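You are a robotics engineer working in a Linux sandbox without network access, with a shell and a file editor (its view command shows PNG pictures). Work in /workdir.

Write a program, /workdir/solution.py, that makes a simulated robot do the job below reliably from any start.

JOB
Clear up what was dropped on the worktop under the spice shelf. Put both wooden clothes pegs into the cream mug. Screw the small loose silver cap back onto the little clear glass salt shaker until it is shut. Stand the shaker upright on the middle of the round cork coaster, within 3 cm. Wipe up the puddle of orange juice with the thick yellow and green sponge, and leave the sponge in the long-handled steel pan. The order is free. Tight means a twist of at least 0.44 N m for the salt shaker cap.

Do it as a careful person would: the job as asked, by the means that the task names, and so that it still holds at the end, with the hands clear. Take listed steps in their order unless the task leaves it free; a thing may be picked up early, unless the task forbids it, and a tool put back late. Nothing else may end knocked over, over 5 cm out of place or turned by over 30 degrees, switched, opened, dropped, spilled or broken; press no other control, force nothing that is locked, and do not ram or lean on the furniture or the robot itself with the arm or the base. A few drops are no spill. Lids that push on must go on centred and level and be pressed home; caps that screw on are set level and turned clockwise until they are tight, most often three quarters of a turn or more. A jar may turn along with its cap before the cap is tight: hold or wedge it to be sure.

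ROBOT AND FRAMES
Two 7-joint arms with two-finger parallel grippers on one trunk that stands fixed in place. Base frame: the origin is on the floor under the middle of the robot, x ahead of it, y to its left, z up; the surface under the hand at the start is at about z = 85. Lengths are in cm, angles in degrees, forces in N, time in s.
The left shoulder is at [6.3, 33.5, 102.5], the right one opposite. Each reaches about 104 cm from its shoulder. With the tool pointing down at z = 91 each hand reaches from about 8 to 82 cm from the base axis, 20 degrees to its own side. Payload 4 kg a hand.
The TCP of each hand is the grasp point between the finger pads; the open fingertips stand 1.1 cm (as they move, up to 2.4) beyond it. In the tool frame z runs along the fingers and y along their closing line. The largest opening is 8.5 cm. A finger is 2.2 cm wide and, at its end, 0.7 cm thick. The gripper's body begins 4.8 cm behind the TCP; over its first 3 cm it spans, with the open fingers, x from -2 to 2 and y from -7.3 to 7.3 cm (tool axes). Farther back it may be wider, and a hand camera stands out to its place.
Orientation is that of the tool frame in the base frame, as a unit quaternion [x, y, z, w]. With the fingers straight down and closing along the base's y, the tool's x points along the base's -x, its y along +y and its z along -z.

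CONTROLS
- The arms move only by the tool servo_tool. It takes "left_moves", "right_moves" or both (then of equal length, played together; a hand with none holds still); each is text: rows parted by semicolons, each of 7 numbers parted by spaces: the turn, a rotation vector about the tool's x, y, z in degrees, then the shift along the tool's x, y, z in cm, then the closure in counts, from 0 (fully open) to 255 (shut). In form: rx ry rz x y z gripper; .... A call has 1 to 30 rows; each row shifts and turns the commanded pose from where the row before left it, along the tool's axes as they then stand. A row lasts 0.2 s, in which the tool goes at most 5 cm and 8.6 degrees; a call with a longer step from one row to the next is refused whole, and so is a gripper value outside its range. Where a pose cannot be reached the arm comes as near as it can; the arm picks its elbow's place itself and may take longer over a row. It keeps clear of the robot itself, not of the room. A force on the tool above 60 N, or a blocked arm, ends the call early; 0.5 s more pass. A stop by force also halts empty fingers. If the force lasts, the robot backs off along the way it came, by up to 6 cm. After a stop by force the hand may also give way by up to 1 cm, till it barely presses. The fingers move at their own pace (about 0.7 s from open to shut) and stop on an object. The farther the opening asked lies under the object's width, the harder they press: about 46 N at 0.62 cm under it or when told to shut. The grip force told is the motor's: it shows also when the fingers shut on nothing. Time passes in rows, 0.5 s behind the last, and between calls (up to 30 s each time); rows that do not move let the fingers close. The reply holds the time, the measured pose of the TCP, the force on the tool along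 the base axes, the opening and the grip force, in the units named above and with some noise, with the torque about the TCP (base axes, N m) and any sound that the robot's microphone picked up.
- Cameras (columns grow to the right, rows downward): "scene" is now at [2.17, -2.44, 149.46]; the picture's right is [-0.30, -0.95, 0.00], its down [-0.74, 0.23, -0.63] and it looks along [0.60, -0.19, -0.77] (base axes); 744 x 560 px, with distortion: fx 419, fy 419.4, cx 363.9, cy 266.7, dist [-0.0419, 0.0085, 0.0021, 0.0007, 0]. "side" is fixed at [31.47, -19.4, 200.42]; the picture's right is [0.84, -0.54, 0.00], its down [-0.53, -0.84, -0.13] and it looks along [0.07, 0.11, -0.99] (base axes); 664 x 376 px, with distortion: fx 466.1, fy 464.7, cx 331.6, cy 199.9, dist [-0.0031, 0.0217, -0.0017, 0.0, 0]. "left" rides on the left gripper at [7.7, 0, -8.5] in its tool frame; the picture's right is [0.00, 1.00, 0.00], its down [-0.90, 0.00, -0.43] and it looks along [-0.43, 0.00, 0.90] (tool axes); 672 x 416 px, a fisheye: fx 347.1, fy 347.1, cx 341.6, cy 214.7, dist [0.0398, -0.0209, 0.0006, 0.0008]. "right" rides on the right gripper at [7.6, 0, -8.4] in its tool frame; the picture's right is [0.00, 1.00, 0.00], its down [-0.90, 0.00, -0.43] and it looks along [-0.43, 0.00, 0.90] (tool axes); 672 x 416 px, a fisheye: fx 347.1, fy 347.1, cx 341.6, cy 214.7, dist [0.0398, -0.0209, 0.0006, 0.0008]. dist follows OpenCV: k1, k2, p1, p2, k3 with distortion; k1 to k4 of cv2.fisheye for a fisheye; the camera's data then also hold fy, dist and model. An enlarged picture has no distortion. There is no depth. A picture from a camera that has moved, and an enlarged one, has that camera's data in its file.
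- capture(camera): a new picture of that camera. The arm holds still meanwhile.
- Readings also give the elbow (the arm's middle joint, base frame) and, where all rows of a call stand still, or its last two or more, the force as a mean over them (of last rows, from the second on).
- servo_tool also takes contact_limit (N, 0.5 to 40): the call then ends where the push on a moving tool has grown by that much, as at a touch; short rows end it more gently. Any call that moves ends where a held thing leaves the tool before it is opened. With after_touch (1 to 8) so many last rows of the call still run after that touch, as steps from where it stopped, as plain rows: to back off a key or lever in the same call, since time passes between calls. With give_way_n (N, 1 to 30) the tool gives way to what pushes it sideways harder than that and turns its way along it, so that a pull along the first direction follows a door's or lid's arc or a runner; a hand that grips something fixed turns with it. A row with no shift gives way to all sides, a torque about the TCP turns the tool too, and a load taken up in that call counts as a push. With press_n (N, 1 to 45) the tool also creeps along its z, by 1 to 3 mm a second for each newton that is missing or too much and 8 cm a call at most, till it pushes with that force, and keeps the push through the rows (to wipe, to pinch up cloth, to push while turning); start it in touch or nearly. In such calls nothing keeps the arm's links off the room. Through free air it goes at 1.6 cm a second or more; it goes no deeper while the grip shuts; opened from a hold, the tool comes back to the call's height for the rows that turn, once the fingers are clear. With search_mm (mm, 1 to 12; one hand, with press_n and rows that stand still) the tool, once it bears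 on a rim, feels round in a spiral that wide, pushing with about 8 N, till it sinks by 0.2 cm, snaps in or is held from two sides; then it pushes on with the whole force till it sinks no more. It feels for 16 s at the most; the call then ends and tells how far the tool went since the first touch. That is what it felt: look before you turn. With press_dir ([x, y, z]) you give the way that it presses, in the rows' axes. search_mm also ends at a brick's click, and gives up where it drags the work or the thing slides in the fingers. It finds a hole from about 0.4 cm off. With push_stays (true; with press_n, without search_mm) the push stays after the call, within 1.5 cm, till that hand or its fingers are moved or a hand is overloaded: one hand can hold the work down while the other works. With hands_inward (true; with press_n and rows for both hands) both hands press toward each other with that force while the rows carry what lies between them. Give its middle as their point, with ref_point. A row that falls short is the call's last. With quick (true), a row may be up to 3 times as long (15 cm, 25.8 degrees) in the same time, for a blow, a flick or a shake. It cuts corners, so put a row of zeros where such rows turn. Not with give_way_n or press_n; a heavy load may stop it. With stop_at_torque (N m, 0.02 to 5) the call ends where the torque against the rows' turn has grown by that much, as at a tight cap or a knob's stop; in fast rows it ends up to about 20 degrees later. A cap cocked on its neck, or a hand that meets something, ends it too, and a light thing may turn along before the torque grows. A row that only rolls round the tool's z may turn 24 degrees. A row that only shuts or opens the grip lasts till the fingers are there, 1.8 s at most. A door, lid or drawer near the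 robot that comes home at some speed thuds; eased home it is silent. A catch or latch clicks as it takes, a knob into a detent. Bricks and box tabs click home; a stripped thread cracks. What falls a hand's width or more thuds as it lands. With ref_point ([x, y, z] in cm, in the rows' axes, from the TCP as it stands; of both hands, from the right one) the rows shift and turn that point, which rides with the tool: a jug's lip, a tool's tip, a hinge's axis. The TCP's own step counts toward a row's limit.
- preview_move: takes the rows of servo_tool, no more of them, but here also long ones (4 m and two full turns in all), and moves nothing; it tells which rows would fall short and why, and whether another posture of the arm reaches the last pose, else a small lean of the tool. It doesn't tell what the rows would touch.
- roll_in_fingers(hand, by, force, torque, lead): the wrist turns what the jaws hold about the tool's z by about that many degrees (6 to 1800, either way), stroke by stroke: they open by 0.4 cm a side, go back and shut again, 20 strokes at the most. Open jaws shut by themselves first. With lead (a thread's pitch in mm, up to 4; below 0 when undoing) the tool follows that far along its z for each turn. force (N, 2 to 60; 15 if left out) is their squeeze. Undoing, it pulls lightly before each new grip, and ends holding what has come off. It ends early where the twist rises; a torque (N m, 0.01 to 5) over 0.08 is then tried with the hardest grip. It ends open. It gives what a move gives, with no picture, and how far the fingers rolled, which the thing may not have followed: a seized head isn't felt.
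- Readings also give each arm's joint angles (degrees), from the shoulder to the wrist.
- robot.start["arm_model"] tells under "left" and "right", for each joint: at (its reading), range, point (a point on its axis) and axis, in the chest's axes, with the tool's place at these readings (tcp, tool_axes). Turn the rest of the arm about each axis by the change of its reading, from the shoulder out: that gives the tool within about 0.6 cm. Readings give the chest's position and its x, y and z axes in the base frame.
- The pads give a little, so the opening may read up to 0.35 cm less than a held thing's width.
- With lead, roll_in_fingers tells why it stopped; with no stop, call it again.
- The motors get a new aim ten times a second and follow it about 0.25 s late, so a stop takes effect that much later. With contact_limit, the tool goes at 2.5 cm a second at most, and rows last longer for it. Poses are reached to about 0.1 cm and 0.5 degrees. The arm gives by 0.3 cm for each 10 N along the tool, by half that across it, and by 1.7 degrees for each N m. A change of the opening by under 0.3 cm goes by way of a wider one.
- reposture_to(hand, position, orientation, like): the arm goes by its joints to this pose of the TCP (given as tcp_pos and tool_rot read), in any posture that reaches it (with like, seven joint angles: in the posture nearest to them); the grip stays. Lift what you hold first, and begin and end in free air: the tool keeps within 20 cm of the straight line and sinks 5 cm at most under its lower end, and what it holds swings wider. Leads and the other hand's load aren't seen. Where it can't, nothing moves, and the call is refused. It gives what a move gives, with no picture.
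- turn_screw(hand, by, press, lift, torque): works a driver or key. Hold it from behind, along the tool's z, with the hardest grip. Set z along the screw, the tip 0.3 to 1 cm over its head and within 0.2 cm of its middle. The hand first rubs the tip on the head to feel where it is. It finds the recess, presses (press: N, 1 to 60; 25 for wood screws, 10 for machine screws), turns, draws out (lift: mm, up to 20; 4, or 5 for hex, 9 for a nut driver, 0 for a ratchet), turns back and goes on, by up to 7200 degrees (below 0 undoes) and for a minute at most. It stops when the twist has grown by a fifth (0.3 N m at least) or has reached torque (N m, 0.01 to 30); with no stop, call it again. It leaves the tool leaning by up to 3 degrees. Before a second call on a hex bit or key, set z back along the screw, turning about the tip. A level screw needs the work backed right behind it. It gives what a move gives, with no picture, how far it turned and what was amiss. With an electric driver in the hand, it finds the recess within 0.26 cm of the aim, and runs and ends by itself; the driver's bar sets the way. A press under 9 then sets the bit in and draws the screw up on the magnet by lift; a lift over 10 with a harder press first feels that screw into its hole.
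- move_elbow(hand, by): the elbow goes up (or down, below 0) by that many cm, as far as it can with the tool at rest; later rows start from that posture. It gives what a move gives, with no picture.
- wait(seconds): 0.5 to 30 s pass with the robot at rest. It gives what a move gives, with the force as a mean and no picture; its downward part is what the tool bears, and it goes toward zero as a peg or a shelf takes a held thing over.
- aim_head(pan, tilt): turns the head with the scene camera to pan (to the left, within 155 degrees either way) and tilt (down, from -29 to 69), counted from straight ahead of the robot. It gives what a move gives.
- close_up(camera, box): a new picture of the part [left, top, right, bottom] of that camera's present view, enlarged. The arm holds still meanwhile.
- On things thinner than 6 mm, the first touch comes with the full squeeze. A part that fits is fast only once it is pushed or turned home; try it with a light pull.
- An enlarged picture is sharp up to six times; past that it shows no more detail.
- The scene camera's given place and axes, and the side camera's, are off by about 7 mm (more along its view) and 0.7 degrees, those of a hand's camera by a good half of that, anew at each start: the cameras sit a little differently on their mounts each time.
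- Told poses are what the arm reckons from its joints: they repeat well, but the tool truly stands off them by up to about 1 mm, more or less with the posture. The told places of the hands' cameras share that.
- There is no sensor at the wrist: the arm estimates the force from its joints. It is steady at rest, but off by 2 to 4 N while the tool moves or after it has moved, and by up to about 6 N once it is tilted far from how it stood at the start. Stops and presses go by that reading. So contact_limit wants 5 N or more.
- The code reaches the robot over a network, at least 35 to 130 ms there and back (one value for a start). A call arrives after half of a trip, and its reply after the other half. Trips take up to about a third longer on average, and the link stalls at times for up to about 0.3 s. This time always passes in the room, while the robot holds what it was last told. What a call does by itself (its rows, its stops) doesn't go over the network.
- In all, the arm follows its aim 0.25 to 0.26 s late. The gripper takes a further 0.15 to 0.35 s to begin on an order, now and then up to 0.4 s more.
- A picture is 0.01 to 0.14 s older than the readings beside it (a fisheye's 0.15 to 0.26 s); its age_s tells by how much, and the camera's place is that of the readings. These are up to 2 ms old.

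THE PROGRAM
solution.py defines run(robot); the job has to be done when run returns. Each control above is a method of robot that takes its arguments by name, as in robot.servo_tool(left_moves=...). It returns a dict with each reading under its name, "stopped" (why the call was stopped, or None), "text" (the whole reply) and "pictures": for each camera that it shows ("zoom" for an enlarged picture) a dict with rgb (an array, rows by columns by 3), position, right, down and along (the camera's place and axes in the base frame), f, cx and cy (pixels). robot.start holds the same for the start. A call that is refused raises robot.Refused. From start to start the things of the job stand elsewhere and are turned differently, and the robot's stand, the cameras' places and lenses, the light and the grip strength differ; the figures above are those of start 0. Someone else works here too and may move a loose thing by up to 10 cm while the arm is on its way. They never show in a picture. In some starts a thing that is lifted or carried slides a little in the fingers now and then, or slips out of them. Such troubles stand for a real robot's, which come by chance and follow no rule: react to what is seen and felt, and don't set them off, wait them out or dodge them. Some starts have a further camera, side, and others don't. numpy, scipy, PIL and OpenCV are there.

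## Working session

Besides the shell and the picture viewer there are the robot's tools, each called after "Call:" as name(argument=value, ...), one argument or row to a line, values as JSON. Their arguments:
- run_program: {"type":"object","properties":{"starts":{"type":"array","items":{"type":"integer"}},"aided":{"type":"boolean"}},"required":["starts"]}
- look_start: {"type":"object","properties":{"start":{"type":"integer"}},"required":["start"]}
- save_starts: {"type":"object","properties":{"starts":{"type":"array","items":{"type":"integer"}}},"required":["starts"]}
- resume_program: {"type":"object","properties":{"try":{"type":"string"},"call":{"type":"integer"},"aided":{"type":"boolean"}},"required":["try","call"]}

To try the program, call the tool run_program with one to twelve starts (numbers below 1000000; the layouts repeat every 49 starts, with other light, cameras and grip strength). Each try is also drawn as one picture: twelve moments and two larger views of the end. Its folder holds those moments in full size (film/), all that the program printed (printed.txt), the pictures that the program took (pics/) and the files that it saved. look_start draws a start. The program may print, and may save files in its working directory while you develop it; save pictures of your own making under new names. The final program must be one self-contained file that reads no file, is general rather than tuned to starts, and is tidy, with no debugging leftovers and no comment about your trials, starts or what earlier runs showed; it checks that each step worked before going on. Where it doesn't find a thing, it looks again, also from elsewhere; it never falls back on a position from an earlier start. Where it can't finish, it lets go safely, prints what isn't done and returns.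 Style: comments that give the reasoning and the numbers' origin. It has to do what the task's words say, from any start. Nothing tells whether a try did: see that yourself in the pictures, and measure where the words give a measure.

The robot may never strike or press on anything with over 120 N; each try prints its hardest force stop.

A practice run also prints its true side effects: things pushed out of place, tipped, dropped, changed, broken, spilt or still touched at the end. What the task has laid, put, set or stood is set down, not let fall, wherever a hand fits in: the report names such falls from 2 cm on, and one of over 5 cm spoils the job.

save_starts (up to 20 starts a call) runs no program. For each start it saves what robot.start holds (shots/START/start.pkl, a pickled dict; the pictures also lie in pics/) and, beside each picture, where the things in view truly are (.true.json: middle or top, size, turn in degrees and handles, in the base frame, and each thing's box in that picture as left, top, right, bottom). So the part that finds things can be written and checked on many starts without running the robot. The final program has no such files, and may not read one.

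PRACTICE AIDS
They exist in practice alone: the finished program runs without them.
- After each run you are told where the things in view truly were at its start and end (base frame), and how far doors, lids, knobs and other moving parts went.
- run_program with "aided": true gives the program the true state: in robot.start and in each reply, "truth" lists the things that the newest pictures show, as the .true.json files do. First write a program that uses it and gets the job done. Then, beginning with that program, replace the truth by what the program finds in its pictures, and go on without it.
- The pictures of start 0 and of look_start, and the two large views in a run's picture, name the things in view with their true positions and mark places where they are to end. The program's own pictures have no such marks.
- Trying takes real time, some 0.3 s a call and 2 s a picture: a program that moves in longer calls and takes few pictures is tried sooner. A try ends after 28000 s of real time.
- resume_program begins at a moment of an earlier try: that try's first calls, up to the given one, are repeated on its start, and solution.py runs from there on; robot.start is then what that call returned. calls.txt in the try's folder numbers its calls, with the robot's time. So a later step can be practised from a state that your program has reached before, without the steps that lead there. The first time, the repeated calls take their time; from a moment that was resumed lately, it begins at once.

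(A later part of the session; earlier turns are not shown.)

View /workdir/tmp/a.png

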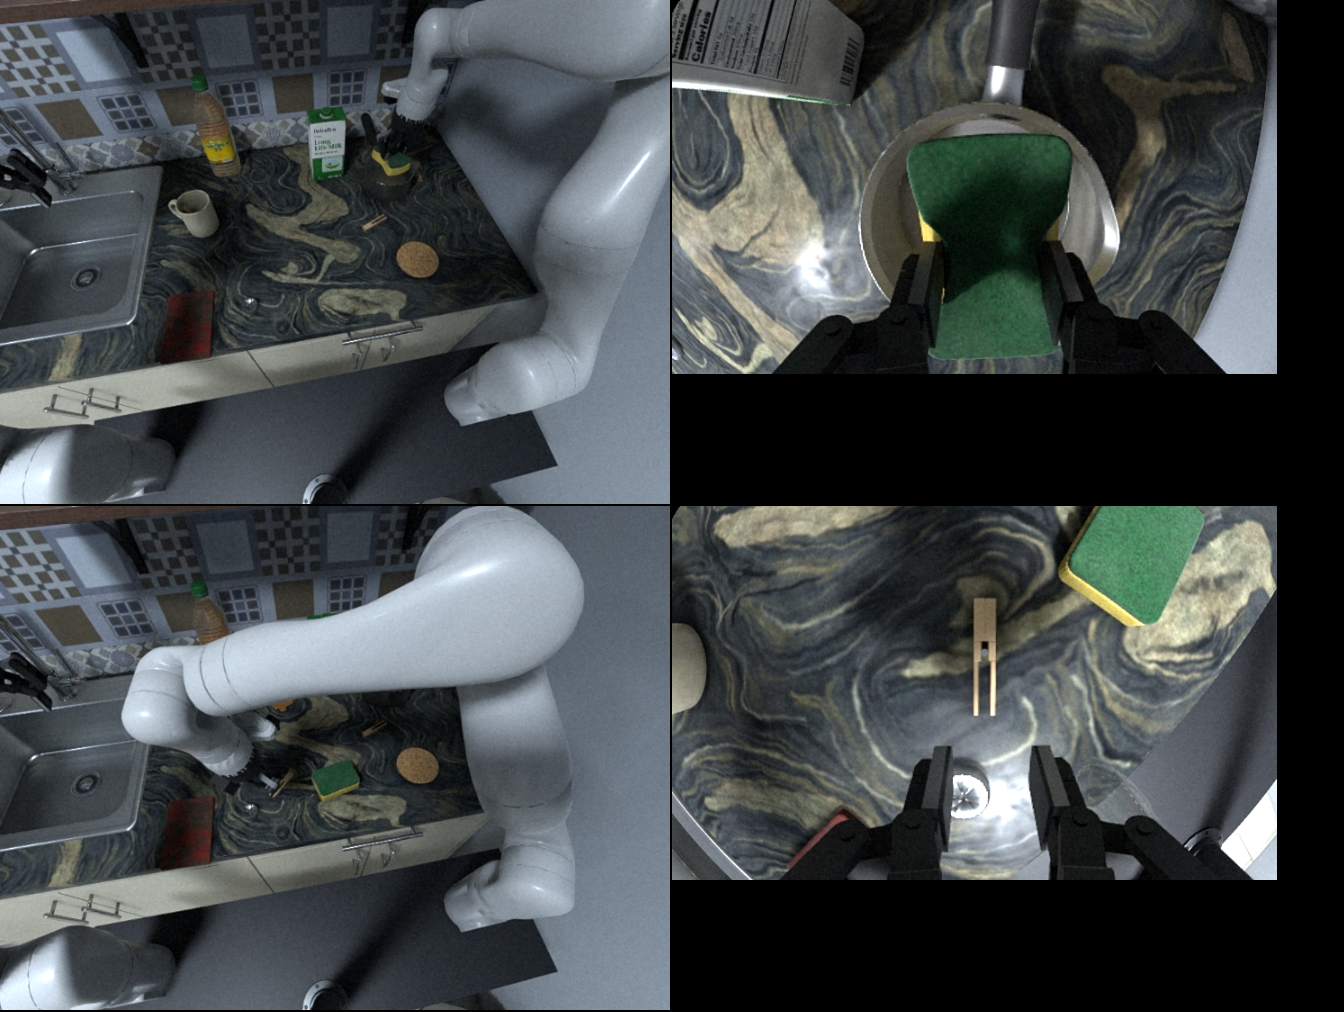

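```bash
cd /workdir; ls; wc -c src/*; cat build.sh; cat src/00_head* src/10_geometry* src/20_arm*
```

```text
build.sh
dev
old
pics
runs
shots
solution.py
src
start0
tmp
   619 src/00_head.py
  3023 src/10_geometry.py
  7939 src/20_arm.py
  7714 src/30_view.py
  2859 src/40_room.py
  4343 src/45_calibrate.py
 15163 src/50_motion.py
  8938 src/60_things.py
  4697 src/65_glass.py
 15275 src/70_eyes.py
 11564 src/80_hands.py
 18775 src/85_job.py
100909 total
#!/bin/sh
cd /workdir && cat src/[0-9]*.py > solution.py
if [ "$1" = dev ]; then cat dev/spy.py >> solution.py; fi
python3 -c "import ast;ast.parse(open('solution.py').read())" && wc solution.py
"""Clears up the worktop under the spice shelf: both pegs into the mug, the juice
wiped up and the sponge left in the pan, the cap screwed onto the salt shaker, and
the shaker stood on the coaster.

The hands first look the worktop over.  The marble's veins tell how the cameras sit
on their mounts, and the things are found by their outlines and colours.  Each move
is played through in a model of the arm before it is made, each thing is looked at
again just before the hand closes or opens, and a last survey checks the result.

Lengths are in cm, angles in degrees, forces in N, all in the robot's base frame.
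"""

import itertools
from collections import Counter
from contextlib import contextmanager
from dataclasses import dataclass, replace
from functools import partial

import cv2
import numpy as np
from scipy import ndimage
from scipy.spatial.transform import Rotation

HANDS = ("left", "right")
TABLE = 85.0  # height of the worktop, from the task
UP = np.array([0.0, 0.0, 1.0])


# ---------------------------------------------------------------------------
# Poses
#
# A pose is [x, y, z, lean_x, lean_y, yaw].  The yaw is the heading of the
# hand's camera side while the fingers point down; the lean then swings the
# fingertips towards (lean_x, lean_y) by that vector's length in degrees.
# Unlike quaternions these numbers say which way round the wrist has to roll.
# ---------------------------------------------------------------------------

def rotation(vector):
    """Matrices of rotation vectors in degrees, for any leading shape."""
    vector = np.asarray(vector, float)
    flat = Rotation.from_rotvec(vector.reshape(-1, 3), degrees=True)
    return flat.as_matrix().reshape(vector.shape + (3,))


def rotation_vector(matrix):
    return Rotation.from_matrix(matrix).as_rotvec(degrees=True)


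def heading(angle):
    return np.array([np.cos(np.radians(angle)), np.sin(np.radians(angle))])


def bearing(vector):
    return float(np.degrees(np.arctan2(vector[1], vector[0])))


def wrap(angle, period=360):
    return (angle + period / 2) % period - period / 2


def make_pose(xy, z, yaw, lean=0.0, towards=None):
    """By default the hand leans so that its camera comes on top."""
    return np.r_[xy[:2], z, lean * heading(yaw if towards is None else towards), yaw]


def axes_of(pose):
    """The tool's x, y and z as columns, for any leading shape."""
    pose = np.asarray(pose, float)
    zero = np.zeros(pose.shape[:-1])
    lean = rotation(np.stack([pose[..., 4], -pose[..., 3], zero], -1))
    return lean @ rotation(np.stack([zero, zero, pose[..., 5]], -1)) * [1, -1, -1]


def pose_of(position, axes):
    lean = np.degrees(np.arccos(np.clip(-axes[2, 2], -1, 1))) * heading(bearing(axes[:, 2]))
    upright = rotation([-lean[1], lean[0], 0]) @ axes
    return np.r_[position, lean, bearing(upright[:, 0])]


def shifted(pose, x=0.0, y=0.0, z=0.0, yaw=0.0):
    return pose + np.array([x, y, z, 0, 0, yaw])


def backed(pose, distance):
    """The pose, drawn back along its fingers; for any leading shape."""
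    back = axes_of(pose)[..., 2] * distance
    return pose - np.concatenate([back, np.zeros_like(back)], -1)


def placed(pose, point, target):
    """The pose, moved so that a point in the tool's frame comes to the target."""
    return np.r_[np.asarray(target) - axes_of(pose) @ point, pose[3:]]


def steps_between(a, b, shift, turn):
    """How many steps of at most this shift and turn lead from pose a to pose b."""
    change = np.asarray(b) - a
    angle = np.linalg.norm(change[..., 3:], axis=-1)
    return np.maximum(np.linalg.norm(change[..., :3], axis=-1) / shift, angle / turn)


# ---------------------------------------------------------------------------
# The robot's shape and kinematics
# ---------------------------------------------------------------------------

FULL_OPENING = 8.53  # as read with the gripper at 0 counts; it is linear down to 255


def counts_for(opening):
    return int(np.clip(round(255 * (1 - opening / FULL_OPENING)), 0, 255))


def tip_reach(opening):
    """How far the fingertips stand beyond the TCP.  The fingers swing on
    5.75 cm links, which gives the stated 1.1 cm when open and 2.4 near shut."""
    return np.sqrt(5.75 ** 2 - (3.7 - (FULL_OPENING - opening) / 2) ** 2) - 3.3


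def hand_spheres(opening):
    """Spheres (x, y, z, radius; tool frame) that fill the hand: the task's
    measures of fingers, body and camera, and the wrist as pictures show it."""
    tip, pad = tip_reach(opening), opening / 2
    knuckle = pad + 2.55
    side = [(0.7, pad + 0.4, tip - back, 0.42) for back in (0.4, 1.2, 2.1, 3.0)]
    side += [(0.5, pad + 0.9, tip - 2.9, 0.65), (1.2, pad + 0.8, tip - 4.45, 0.85),
             (0.8, knuckle, tip - 5.1, 0.8), (1.2, (pad + 2.1) / 2, (tip - 12.2) / 2, 0.95)]
    spheres = [(sx * x, sy * y, z, r) for x, y, z, r in side for sx in (-1, 1) for sy in (-1, 1)]
    for sy in (-1, 1):
        spheres += [(0, sy * (knuckle + 5.4) / 2, -5.6, 1.3), (0, sy * (4.4 + pad / 3), -7.8, 1.6),
                    (0, sy * 2.0, -8.4, 2.5), (5.4, sy * 2.4, -15.5, 2.7)]
    spheres += [(7.7, 0, -8.5, 2.1), (5.0, 0, -10.5, 1.8), (-3.7, 0, -12.0, 1.5),
                (0, 0, -11.5, 3.9), (0, 0, -15.0, 4.4), (0, 0, -19.0, 4.5),
                (0, 0, -23.0, 4.5), (0, 0, -27.0, 5.0)]
    return np.array(spheres, float)


class Arm:
    """Kinematics from robot.start["arm_model"], for many postures at once."""

    # Spheres along shoulder - elbow - wrist: (link, share of its length, radius).
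    LINKS = ([(0, s, 5.6) for s in (0.15, 0.3, 0.45, 0.6, 0.75, 0.88)] + [(1, 0.0, 7.0)]
             + [(1, s, 5.3) for s in (0.2, 0.4, 0.6, 0.8)] + [(1, 1.0, 5.8)])

    def __init__(self, model, chest_position, chest_axes):
        chest = np.array(chest_axes, float)
        self.at = np.array(model["at"], float)
        self.range = np.array(model["range"], float)
        self.points = np.array(model["point"]) @ chest + chest_position
        self.tcp = np.array(model["tcp"]) @ chest + chest_position
        self.tool = (np.array(model["tool_axes"]) @ chest).T
        axes = np.array(model["axis"]) @ chest
        self.axes = axes / np.linalg.norm(axes, axis=1, keepdims=True)
        self.cross = np.array([np.cross(np.eye(3), axis) for axis in self.axes])
        self.shoulder = self.points[1]

    def forward(self, joints):
        """For (n, 7) angles: joint points, joint axes, tool axes and TCP."""
        angles = np.radians(joints - self.at)[..., None, None]
        turns = np.eye(3) + np.sin(angles) * self.cross + (1 - np.cos(angles)) * (self.cross @ self.cross)
        total = np.broadcast_to(np.eye(3), (len(joints), 3, 3))
        points, axes = [np.broadcast_to(self.points[0], (len(joints), 3))], []
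        for i, link in enumerate(np.diff(np.vstack([self.points, self.tcp]), axis=0)):
            axes.append(total @ self.axes[i])
            total = total @ turns[:, i]
            points.append(points[-1] + total @ link)
        return np.stack(points[:7], 1), np.stack(axes, 1), total @ self.tool, points[7]

    def follow(self, joints, tool, tcp, rounds=2):
        """Moves the joints to the given tool poses by the least change, which is
        how servo_tool places the elbow while no joint is at its limit."""
        for _ in range(rounds):
            points, axes, now, at = self.forward(joints)
            # Metres and radians weigh the same.
            jacobian = np.concatenate([np.cross(axes, at[:, None] - points) / 100, axes], 2)
            error = np.concatenate([(tcp - at) / 100, np.cross(now, tool, axis=1).sum(2) / 2], 1)
            normal = jacobian.transpose(0, 2, 1) @ jacobian + 1e-4 * np.eye(6)
            joints = joints + np.degrees(jacobian @ np.linalg.solve(normal, error[..., None]))[..., 0]
        return joints

    def spheres(self, joints, hand):
        """Centres (n, m, 3) and radii (m) of the hand's spheres and the links'."""
        points, _, tool, tcp = self.forward(joints)
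        bones = points[:, [1, 3, 5]]
        links = [bones[:, i] + share * (bones[:, i + 1] - bones[:, i]) for i, share, _ in self.LINKS]
        centres = np.concatenate([tcp[:, None] + hand[:, :3] @ tool.transpose(0, 2, 1), np.stack(links, 1)], 1)
        return centres, np.r_[hand[:, 3], [radius for _, _, radius in self.LINKS]]

    def slack(self, joints):
        """Degrees to the nearest joint limit.  An elbow that is nearly straight
        counts as one, for the arm then has no reach left."""
        room = np.minimum(joints - self.range[:, 0], self.range[:, 1] - joints)
        return np.minimum(room.min(-1), joints[..., 3] - 12)

    def elbow_up(self, pose):
        """The posture for a pose with the elbow straight above the arm's line
        and the wrist furthest from its limits."""
        tool, tcp = axes_of(pose)[None], pose[None, :3]
        wrist = tcp[0] - 31 * tool[0, :, 2] - self.shoulder  # joint 6 lies 31 cm behind the TCP
        seeds = np.array([[bearing(wrist) * self.axes[0, 2], 15, 0, 85, 0, 70, roll] for roll in (-120, 0, 120)], float)
        for _ in range(25):
            seeds = self.follow(seeds, tool, tcp, 1)
            seeds[:, 0] -= 0.5 * seeds[:, 2]  # trade the upper arm's twist for the first joint
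            seeds[:, 2] *= 0.5
        seeds = wrap(self.follow(seeds, tool, tcp, 4))
        return seeds[np.argmax(self.slack(seeds) - 100 * np.linalg.norm(self.forward(seeds)[3] - tcp, axis=1))]


# ---------------------------------------------------------------------------
# Obstacles
# ---------------------------------------------------------------------------

@dataclass
class Solid:
    """An upright prism over a rounded rectangle; with a wall, only its rim."""
    name: str
    xy: np.ndarray
    top: float
    half: tuple = (0.0, 0.0)
    radius: float = 0.0
    yaw: float = 0.0
    wall: float = 0.0
    bottom: float = 0.0

    def beside(self, points):
        """Signed distance from the outline, as seen from above."""
        offset = points[..., :2] - np.asarray(self.xy, points.dtype)
        c, s = heading(self.yaw).astype(points.dtype)
        u = np.abs(offset[..., 0] * c + offset[..., 1] * s) - float(self.half[0])
        v = np.abs(offset[..., 1] * c - offset[..., 0] * s) - float(self.half[1])
        return np.hypot(np.maximum(u, 0), np.maximum(v, 0)) + np.minimum(np.maximum(u, v), 0) - self.radius

    def distance(self, points):
        flat = self.beside(points)
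        if self.wall:
            flat = np.maximum(flat, -flat - self.wall)
        rise = np.maximum(points[..., 2] - float(self.top), float(self.bottom) - points[..., 2])
        return np.hypot(np.maximum(flat, 0), np.maximum(rise, 0)) + np.minimum(np.maximum(flat, rise), 0)

    def at(self, xy, bottom):
        return replace(self, xy=np.asarray(xy, float), bottom=bottom, top=self.top - self.bottom + bottom)

    def filling(self):
        """Spheres (x, y, z, radius) that fill the solid."""
        extent = np.r_[np.add(self.half, self.radius), (self.top - self.bottom) / 2]
        size = extent.min()
        ticks = [np.linspace(-span, span, int(np.ceil(1.4 * span / size)) + 1) for span in extent - size]
        centres = np.array(list(itertools.product(*ticks))) @ rotation([0, 0, -self.yaw])
        centres += np.r_[self.xy, (self.top + self.bottom) / 2]
        centres = centres[self.beside(centres) < 0.2 - size]
        return np.c_[centres, np.full(len(centres), size)]


def block(name, x, y, z):
    return Solid(name, np.array([np.mean(x), np.mean(y)]), z[1], (np.ptp(x) / 2, np.ptp(y) / 2), bottom=z[0])
```

```bash
cd /workdir; cat src/50_motion*
```

```text
# ---------------------------------------------------------------------------
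# Planning and carrying out moves
# ---------------------------------------------------------------------------

class Trouble(Exception):
    """A step did not go as planned; the job looks again and retries it."""


NO_LOAD = np.zeros((0, 4))
PAD_SPHERES = 16  # the first spheres of hand_spheres() are the finger pads


@dataclass
class Leg:
    """A straight move, with one end pose for each option that is weighed."""
    poses: np.ndarray
    opening: float
    load: np.ndarray = None  # spheres of what the hand holds, in the tool's frame
    touching: tuple = ()     # solids that the pads and the load may meet
    ignoring: tuple = ()     # solids, or the other "arm", that will be elsewhere by then
    margin: float = 0.25


@dataclass
class Plan:
    hand: str
    option: int
    route: np.ndarray   # waypoints up to the first leg's end
    poses: np.ndarray   # each leg's end
    joints: np.ndarray  # the posture after the last leg
    opening: float      # of the fingers on the route
    cost: float


class Motion:
    """Plays moves through in a model of the arm before the robot makes them,
    since servo_tool does not keep the arm off the room."""

    TRAVEL_MARGIN = 1.0  # least clearance on the way; the lagging arm cuts corners
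    COMFORT = 2.5        # more clearance than the margin plus this is worth nothing

    def __init__(self, robot):
        self.robot = robot
        self.reading = dict(robot.start)
        self.arms = {hand: Arm(robot.start["arm_model"][hand], robot.start["chest position"],
                               robot.start["chest axes"]) for hand in HANDS}
        self.counts = {hand: counts_for(self.opening(hand)) for hand in HANDS}
        self.load = {hand: NO_LOAD for hand in HANDS}
        self.solids = lambda: []
        self.random = np.random.default_rng(0)

    # -- readings ----------------------------------------------------------

    def call(self, control, **arguments):
        try:
            reply = getattr(self.robot, control)(**arguments)
        except self.robot.Refused as refusal:
            raise Trouble(f"{control} was refused: {refusal}") from None
        self.reading.update(reply)
        return reply

    def joints(self, hand):
        return np.array(self.reading[hand + "_joint angles"], float)

    def opening(self, hand):
        return self.reading[hand + "_opening"]

    def tool(self, hand):
        return (np.array(self.reading[hand + "_tcp_pos"], float),
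                Rotation.from_quat(self.reading[hand + "_tool_rot"]).as_matrix())

    def pose(self, hand):
        return self.unwound(hand, pose_of(*self.tool(hand)), self.joints(hand)[6])

    def unwound(self, hand, poses, last_joint=0.0):
        """The last joint reads about the yaw less the arm's own heading, which
        tells how many whole turns belong in the yaw."""
        arm, poses = self.arms[hand], np.array(poses, float)
        wrist = poses[..., :3] - 31 * axes_of(poses)[..., 2] - arm.shoulder
        expected = np.degrees(np.arctan2(wrist[..., 1], wrist[..., 0])) + arm.axes[0, 2] * last_joint
        poses[..., 5] = expected + wrap(poses[..., 5] - expected)
        return poses

    def body(self, hand):
        """The spheres (x, y, z, radius) of an arm as it stands, with its load."""
        spheres = np.vstack([hand_spheres(self.opening(hand)), self.load[hand]])
        centres, radii = self.arms[hand].spheres(self.joints(hand)[None], spheres)
        return np.c_[centres[0], radii]

    @contextmanager
    def supposing(self, plan, opening):
        """Lets the other hand plan as if this plan had been carried out."""
        reading = self.reading
        self.reading = {**reading, plan.hand + "_joint angles": plan.joints, plan.hand + "_opening": opening}
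        try:
            yield
        finally:
            self.reading = reading

    # -- planning ----------------------------------------------------------

    def clearance(self, hand, centres, radii, leg):
        """Least gap for each set of spheres: pads, rest of the hand, load, links."""
        centres, radii = centres.astype(np.float32), radii.astype(np.float32)
        first_load = len(hand_spheres(0))
        meant_to_touch = np.zeros(len(radii), bool)
        meant_to_touch[:PAD_SPHERES] = True
        meant_to_touch[first_load:first_load + len(self.shape(leg)) - first_load] = True
        gap = np.full(len(centres), 9.0, np.float32)
        lowest = (centres[..., 2] - radii).min(0)
        for solid in self.solids():
            near = lowest < solid.top + 4
            if solid.name in leg.touching:
                near &= ~meant_to_touch
            if near.any() and solid.name not in leg.ignoring:
                distance = (solid.distance(centres[:, near]) - radii[near]).min(1)
                # The worktop's height is known far better than any other face.
                gap = np.minimum(gap, distance * 3 if solid.name == "worktop" else distance)
        if "arm" not in leg.ignoring:
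            other = self.body(other_hand(hand)).astype(np.float32)
            other = other[other[:, 3] > 0.8]
            big = radii > 0.8
            squares = ((centres[:, big] ** 2).sum(-1)[..., None] + (other[:, :3] ** 2).sum(1)
                       - 2 * centres[:, big] @ other[:, :3].T)
            # The thick links are modelled more roughly than the fingers, and get more room.
            distance = (np.sqrt(np.maximum(squares, 0)) - 1.1 * other[:, 3]).min(2) - 1.1 * radii[big]
            gap = np.minimum(gap, distance.min(1) - 0.2)
        return gap

    @staticmethod
    def shape(leg):
        return np.vstack([hand_spheres(leg.opening), NO_LOAD if leg.load is None else leg.load])

    def crowding(self, spare):
        """The cost of a clearance beyond the margin; none at all rules a move out."""
        return np.where(spare < 0, np.inf, 4 * np.maximum(0, 1 - spare / self.COMFORT) ** 2)

    def hand_costs(self, hand, legs):
        """A quick first weighing of the options, by the hand alone and its reach."""
        cost = 0
        for leg in legs:
            spheres, axes = self.shape(leg), axes_of(leg.poses)
            centres = leg.poses[:, None, :3] + spheres[:, :3] @ axes.transpose(0, 2, 1)
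            spare = self.clearance(hand, centres, spheres[:, 3], leg) - leg.margin
            # Upper arm and forearm together span 73.5 cm, folded up 24.
            span = np.linalg.norm(leg.poses[:, :3] - 31 * axes[..., 2] - self.arms[hand].shoulder, axis=1)
            cost = np.maximum(cost, self.crowding(spare) + np.where((span > 72.5) | (span < 26), np.inf, 0))
        return cost

    def play(self, hand, joints, start, leg, fine):
        """Follows a leg from the start poses: the postures at its end, the least
        clearance, and the least room that the joints had."""
        arm, spheres = self.arms[hand], self.shape(leg)
        count = int(np.ceil(steps_between(start, leg.poses, 1.0 if fine else 3.0, 7.0).max()))
        poses = start + np.linspace(0, 1, max(count, 1) + 1)[1:, None, None] * (leg.poses - start)
        trail = [joints]
        for pose, tool in zip(poses, axes_of(poses)):
            trail.append(arm.follow(trail[-1], tool, pose[:, :3]))
        trail = np.array(trail)
        visited = trail[1:].reshape(-1, 7)
        gap = self.clearance(hand, *arm.spheres(visited, spheres), leg)
        # A start close to a limit is no fault as long as the move leads away from it.
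        slack = arm.slack(trail[1:]) + np.maximum(0, 6 - arm.slack(joints))
        # Near a singular posture the joints whirl, and the model no longer holds.
        whirl = np.abs(np.diff(trail, axis=0)).max(2) > 25
        lost = np.linalg.norm(arm.forward(trail[-1])[3] - leg.poses[:, :3], axis=1) > 0.3
        return trail[-1], gap.reshape(len(poses), -1).min(0), np.where(whirl | lost, -1, slack).min(0)

    def routes(self, hand, start, goal, scatter):
        """Pairs of waypoints between two poses: up, across and down at several
        heights, with and without drawing back from under the shelf; or random."""
        def lifted(pose, height, back):
            inward = self.arms[hand].shoulder[:2] - pose[:2]
            inward *= back * np.clip(np.linalg.norm(inward) - 35, 0, 16) / np.linalg.norm(inward)
            return shifted(pose, *inward, max(0, height - pose[2]))

        if not scatter:
            return [(lifted(start, height, first), lifted(goal, height, second))
                    for height in (0, 100, 108) for first in (0, 1) for second in (0, 1)]
        pairs = []
        for _ in range(24):
            ends = [lifted(pose, self.random.uniform(92, 114), self.random.uniform(0, 1)) for pose in (start, goal)]
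            for end in ends:
                end += self.random.normal(0, 1, 6) * [4, 6, 0, 15, 15, 20] * self.random.integers(2)
            pairs.append(tuple(ends))
        return pairs

    def plan(self, hand, legs, costs=0.0, after=None):
        """The best of the options, or None.  The first leg is reached by a route
        from where the arm stands, or from the end of an earlier plan."""
        start, joints = (self.pose(hand), self.joints(hand)) if after is None else (after.poses[-1], after.joints)
        turns = self.unwound(hand, legs[0].poses) - legs[0].poses
        legs = [replace(leg, poses=leg.poses + turns) for leg in legs]
        legs[0] = replace(legs[0], margin=max(legs[0].margin, self.TRAVEL_MARGIN))
        costs = costs + np.zeros(len(turns))
        first_guess = costs + self.hand_costs(hand, legs) + steps_between(start, legs[0].poses, 60, 150)
        order = [i for i in np.argsort(first_guess) if np.isfinite(first_guess[i])]
        batches = [(order[i:i + 10], False) for i in range(0, min(len(order), 40), 10)]
        batches += [(order[i:20:4], True) for i in range(min(len(order), 4))]
        for options, scatter in batches:
            tries = [(i, pair) for i in options for pair in self.routes(hand, start, legs[0].poses[i], scatter)]
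            plan = self.best_of(hand, start, joints, legs, costs, tries)
            if plan:
                return plan
        return None

    def best_of(self, hand, start, joints, legs, costs, tries):
        options, vias = np.array([i for i, _ in tries]), np.array([pair for _, pair in tries])
        stages = [replace(legs[0], poses=vias[:, 0]), replace(legs[0], poses=vias[:, 1])]
        stages += [replace(leg, poses=leg.poses[options]) for leg in legs]
        # The arm may begin closer to something than the margin; it must then not come closer still.
        at_start = self.clearance(hand, *self.arms[hand].spheres(joints[None], self.shape(legs[0])), legs[0])[0]
        alive, cost = np.arange(len(tries)), costs[options]
        poses, joints = np.tile(start, (len(tries), 1)), np.tile(joints, (len(tries), 1))
        for k, stage in enumerate(stages):
            stage = replace(stage, poses=stage.poses[alive])
            joints, gap, slack = self.play(hand, joints, poses, stage, fine=k > 2)
            margin = min(stage.margin, at_start - 0.1) if k < 2 else stage.margin
            cost = (cost + 0.5 * self.crowding(gap - margin) + steps_between(poses, stage.poses, 60, 150)
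                    + np.where(slack < 4, np.inf, np.maximum(0, 1 - slack / 25) ** 2))
            keep = np.isfinite(cost)
            if not keep.any():
                return None
            alive, cost, joints, poses = alive[keep], cost[keep], joints[keep], stage.poses[keep]
        best = np.argmin(cost)
        ends = np.array([stage.poses[alive[best]] for stage in stages])
        return Plan(hand, options[alive[best]], ends[:3], ends[2:], joints[best], legs[0].opening, cost[best])

    # -- moving ------------------------------------------------------------

    def follow(self, hand, waypoints, speed=3.5, **limits):
        """Goes straight from waypoint to waypoint, at so many cm a row, with a row
        of rest at each.  Returns why the robot stopped early, if it did."""
        poses = [self.pose(hand)]
        for goal in np.atleast_2d(waypoints):
            start, count = poses[-1], int(np.ceil(steps_between(poses[-1], goal, speed, 7.0)))
            while count:
                line = np.linspace(start, goal, count + 1)
                axes = axes_of(line)
                if np.linalg.norm(rotation_vector(axes[:-1].transpose(0, 2, 1) @ axes[1:]), axis=1).max() < 7.5:
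                    poses += list(line[1:]) + [goal]
                    break
                count += 1
        for first in range(1, len(poses), 30):
            part = np.array(poses[first:first + 30])
            position, axes = self.tool(hand)
            rows = []
            for next_position, next_axes in zip(part[:, :3], axes_of(part)):
                rows.append(np.r_[rotation_vector(axes.T @ next_axes), (next_position - position) @ axes])
                position, axes = next_position, next_axes
            stopped = self.servo(hand, rows, **limits)
            if stopped:
                return stopped
            if "press_n" not in limits and steps_between(self.pose(hand), part[-1], 0.8, 2.5) > 1:
                return "the arm fell short"
        return None

    def servo(self, hand, rows, **limits):
        text = "; ".join(" ".join(f"{value:.4f}" for value in row) + f" {self.counts[hand]}" for row in rows)
        return self.call("servo_tool", **{hand + "_moves": text}, **limits)["stopped"]

    def go(self, hand, waypoints, speed=3.5, **limits):
        stopped = self.follow(hand, waypoints, speed, **limits)
        if stopped:
            raise Trouble(f"the {hand} hand was stopped: {stopped}")

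    def set_fingers(self, hand, opening):
        self.counts[hand] = counts_for(opening)
        self.servo(hand, [np.zeros(6)])
        return self.opening(hand)

    def travel(self, hand, poses, costs=0.0):
        """Goes to the best of some poses in free air.  False if none can be reached."""
        plan = self.plan(hand, [Leg(np.atleast_2d(poses), self.opening(hand), self.load[hand])], costs)
        if plan:
            self.go(hand, plan.route)
        return plan is not None

    def straighten(self, hand):
        """Rows let the upper arm twist bit by bit, until the elbow hangs out
        sideways.  High in free air the joints can be set right on the spot:
        elbow up, and the wrist in the middle of its range."""
        arm, pose, joints = self.arms[hand], self.pose(hand), self.joints(hand)
        if abs(joints[2]) < 25 or pose[2] < 105 or len(self.load[hand]):
            return
        pose[5] = bearing(pose[:2] - arm.shoulder[:2])
        like, leg = arm.elbow_up(pose), Leg(pose[None], self.opening(hand))
        way = np.linspace(joints, like, 30)
        if self.clearance(hand, *arm.spheres(way, self.shape(leg)), leg).min() > self.TRAVEL_MARGIN:
            self.call("reposture_to", hand=hand, position=pose[:3].tolist(), like=like.tolist(),
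                      orientation=Rotation.from_matrix(axes_of(pose)).as_quat().tolist())


def other_hand(hand):
    return HANDS[1 - HANDS.index(hand)]
```

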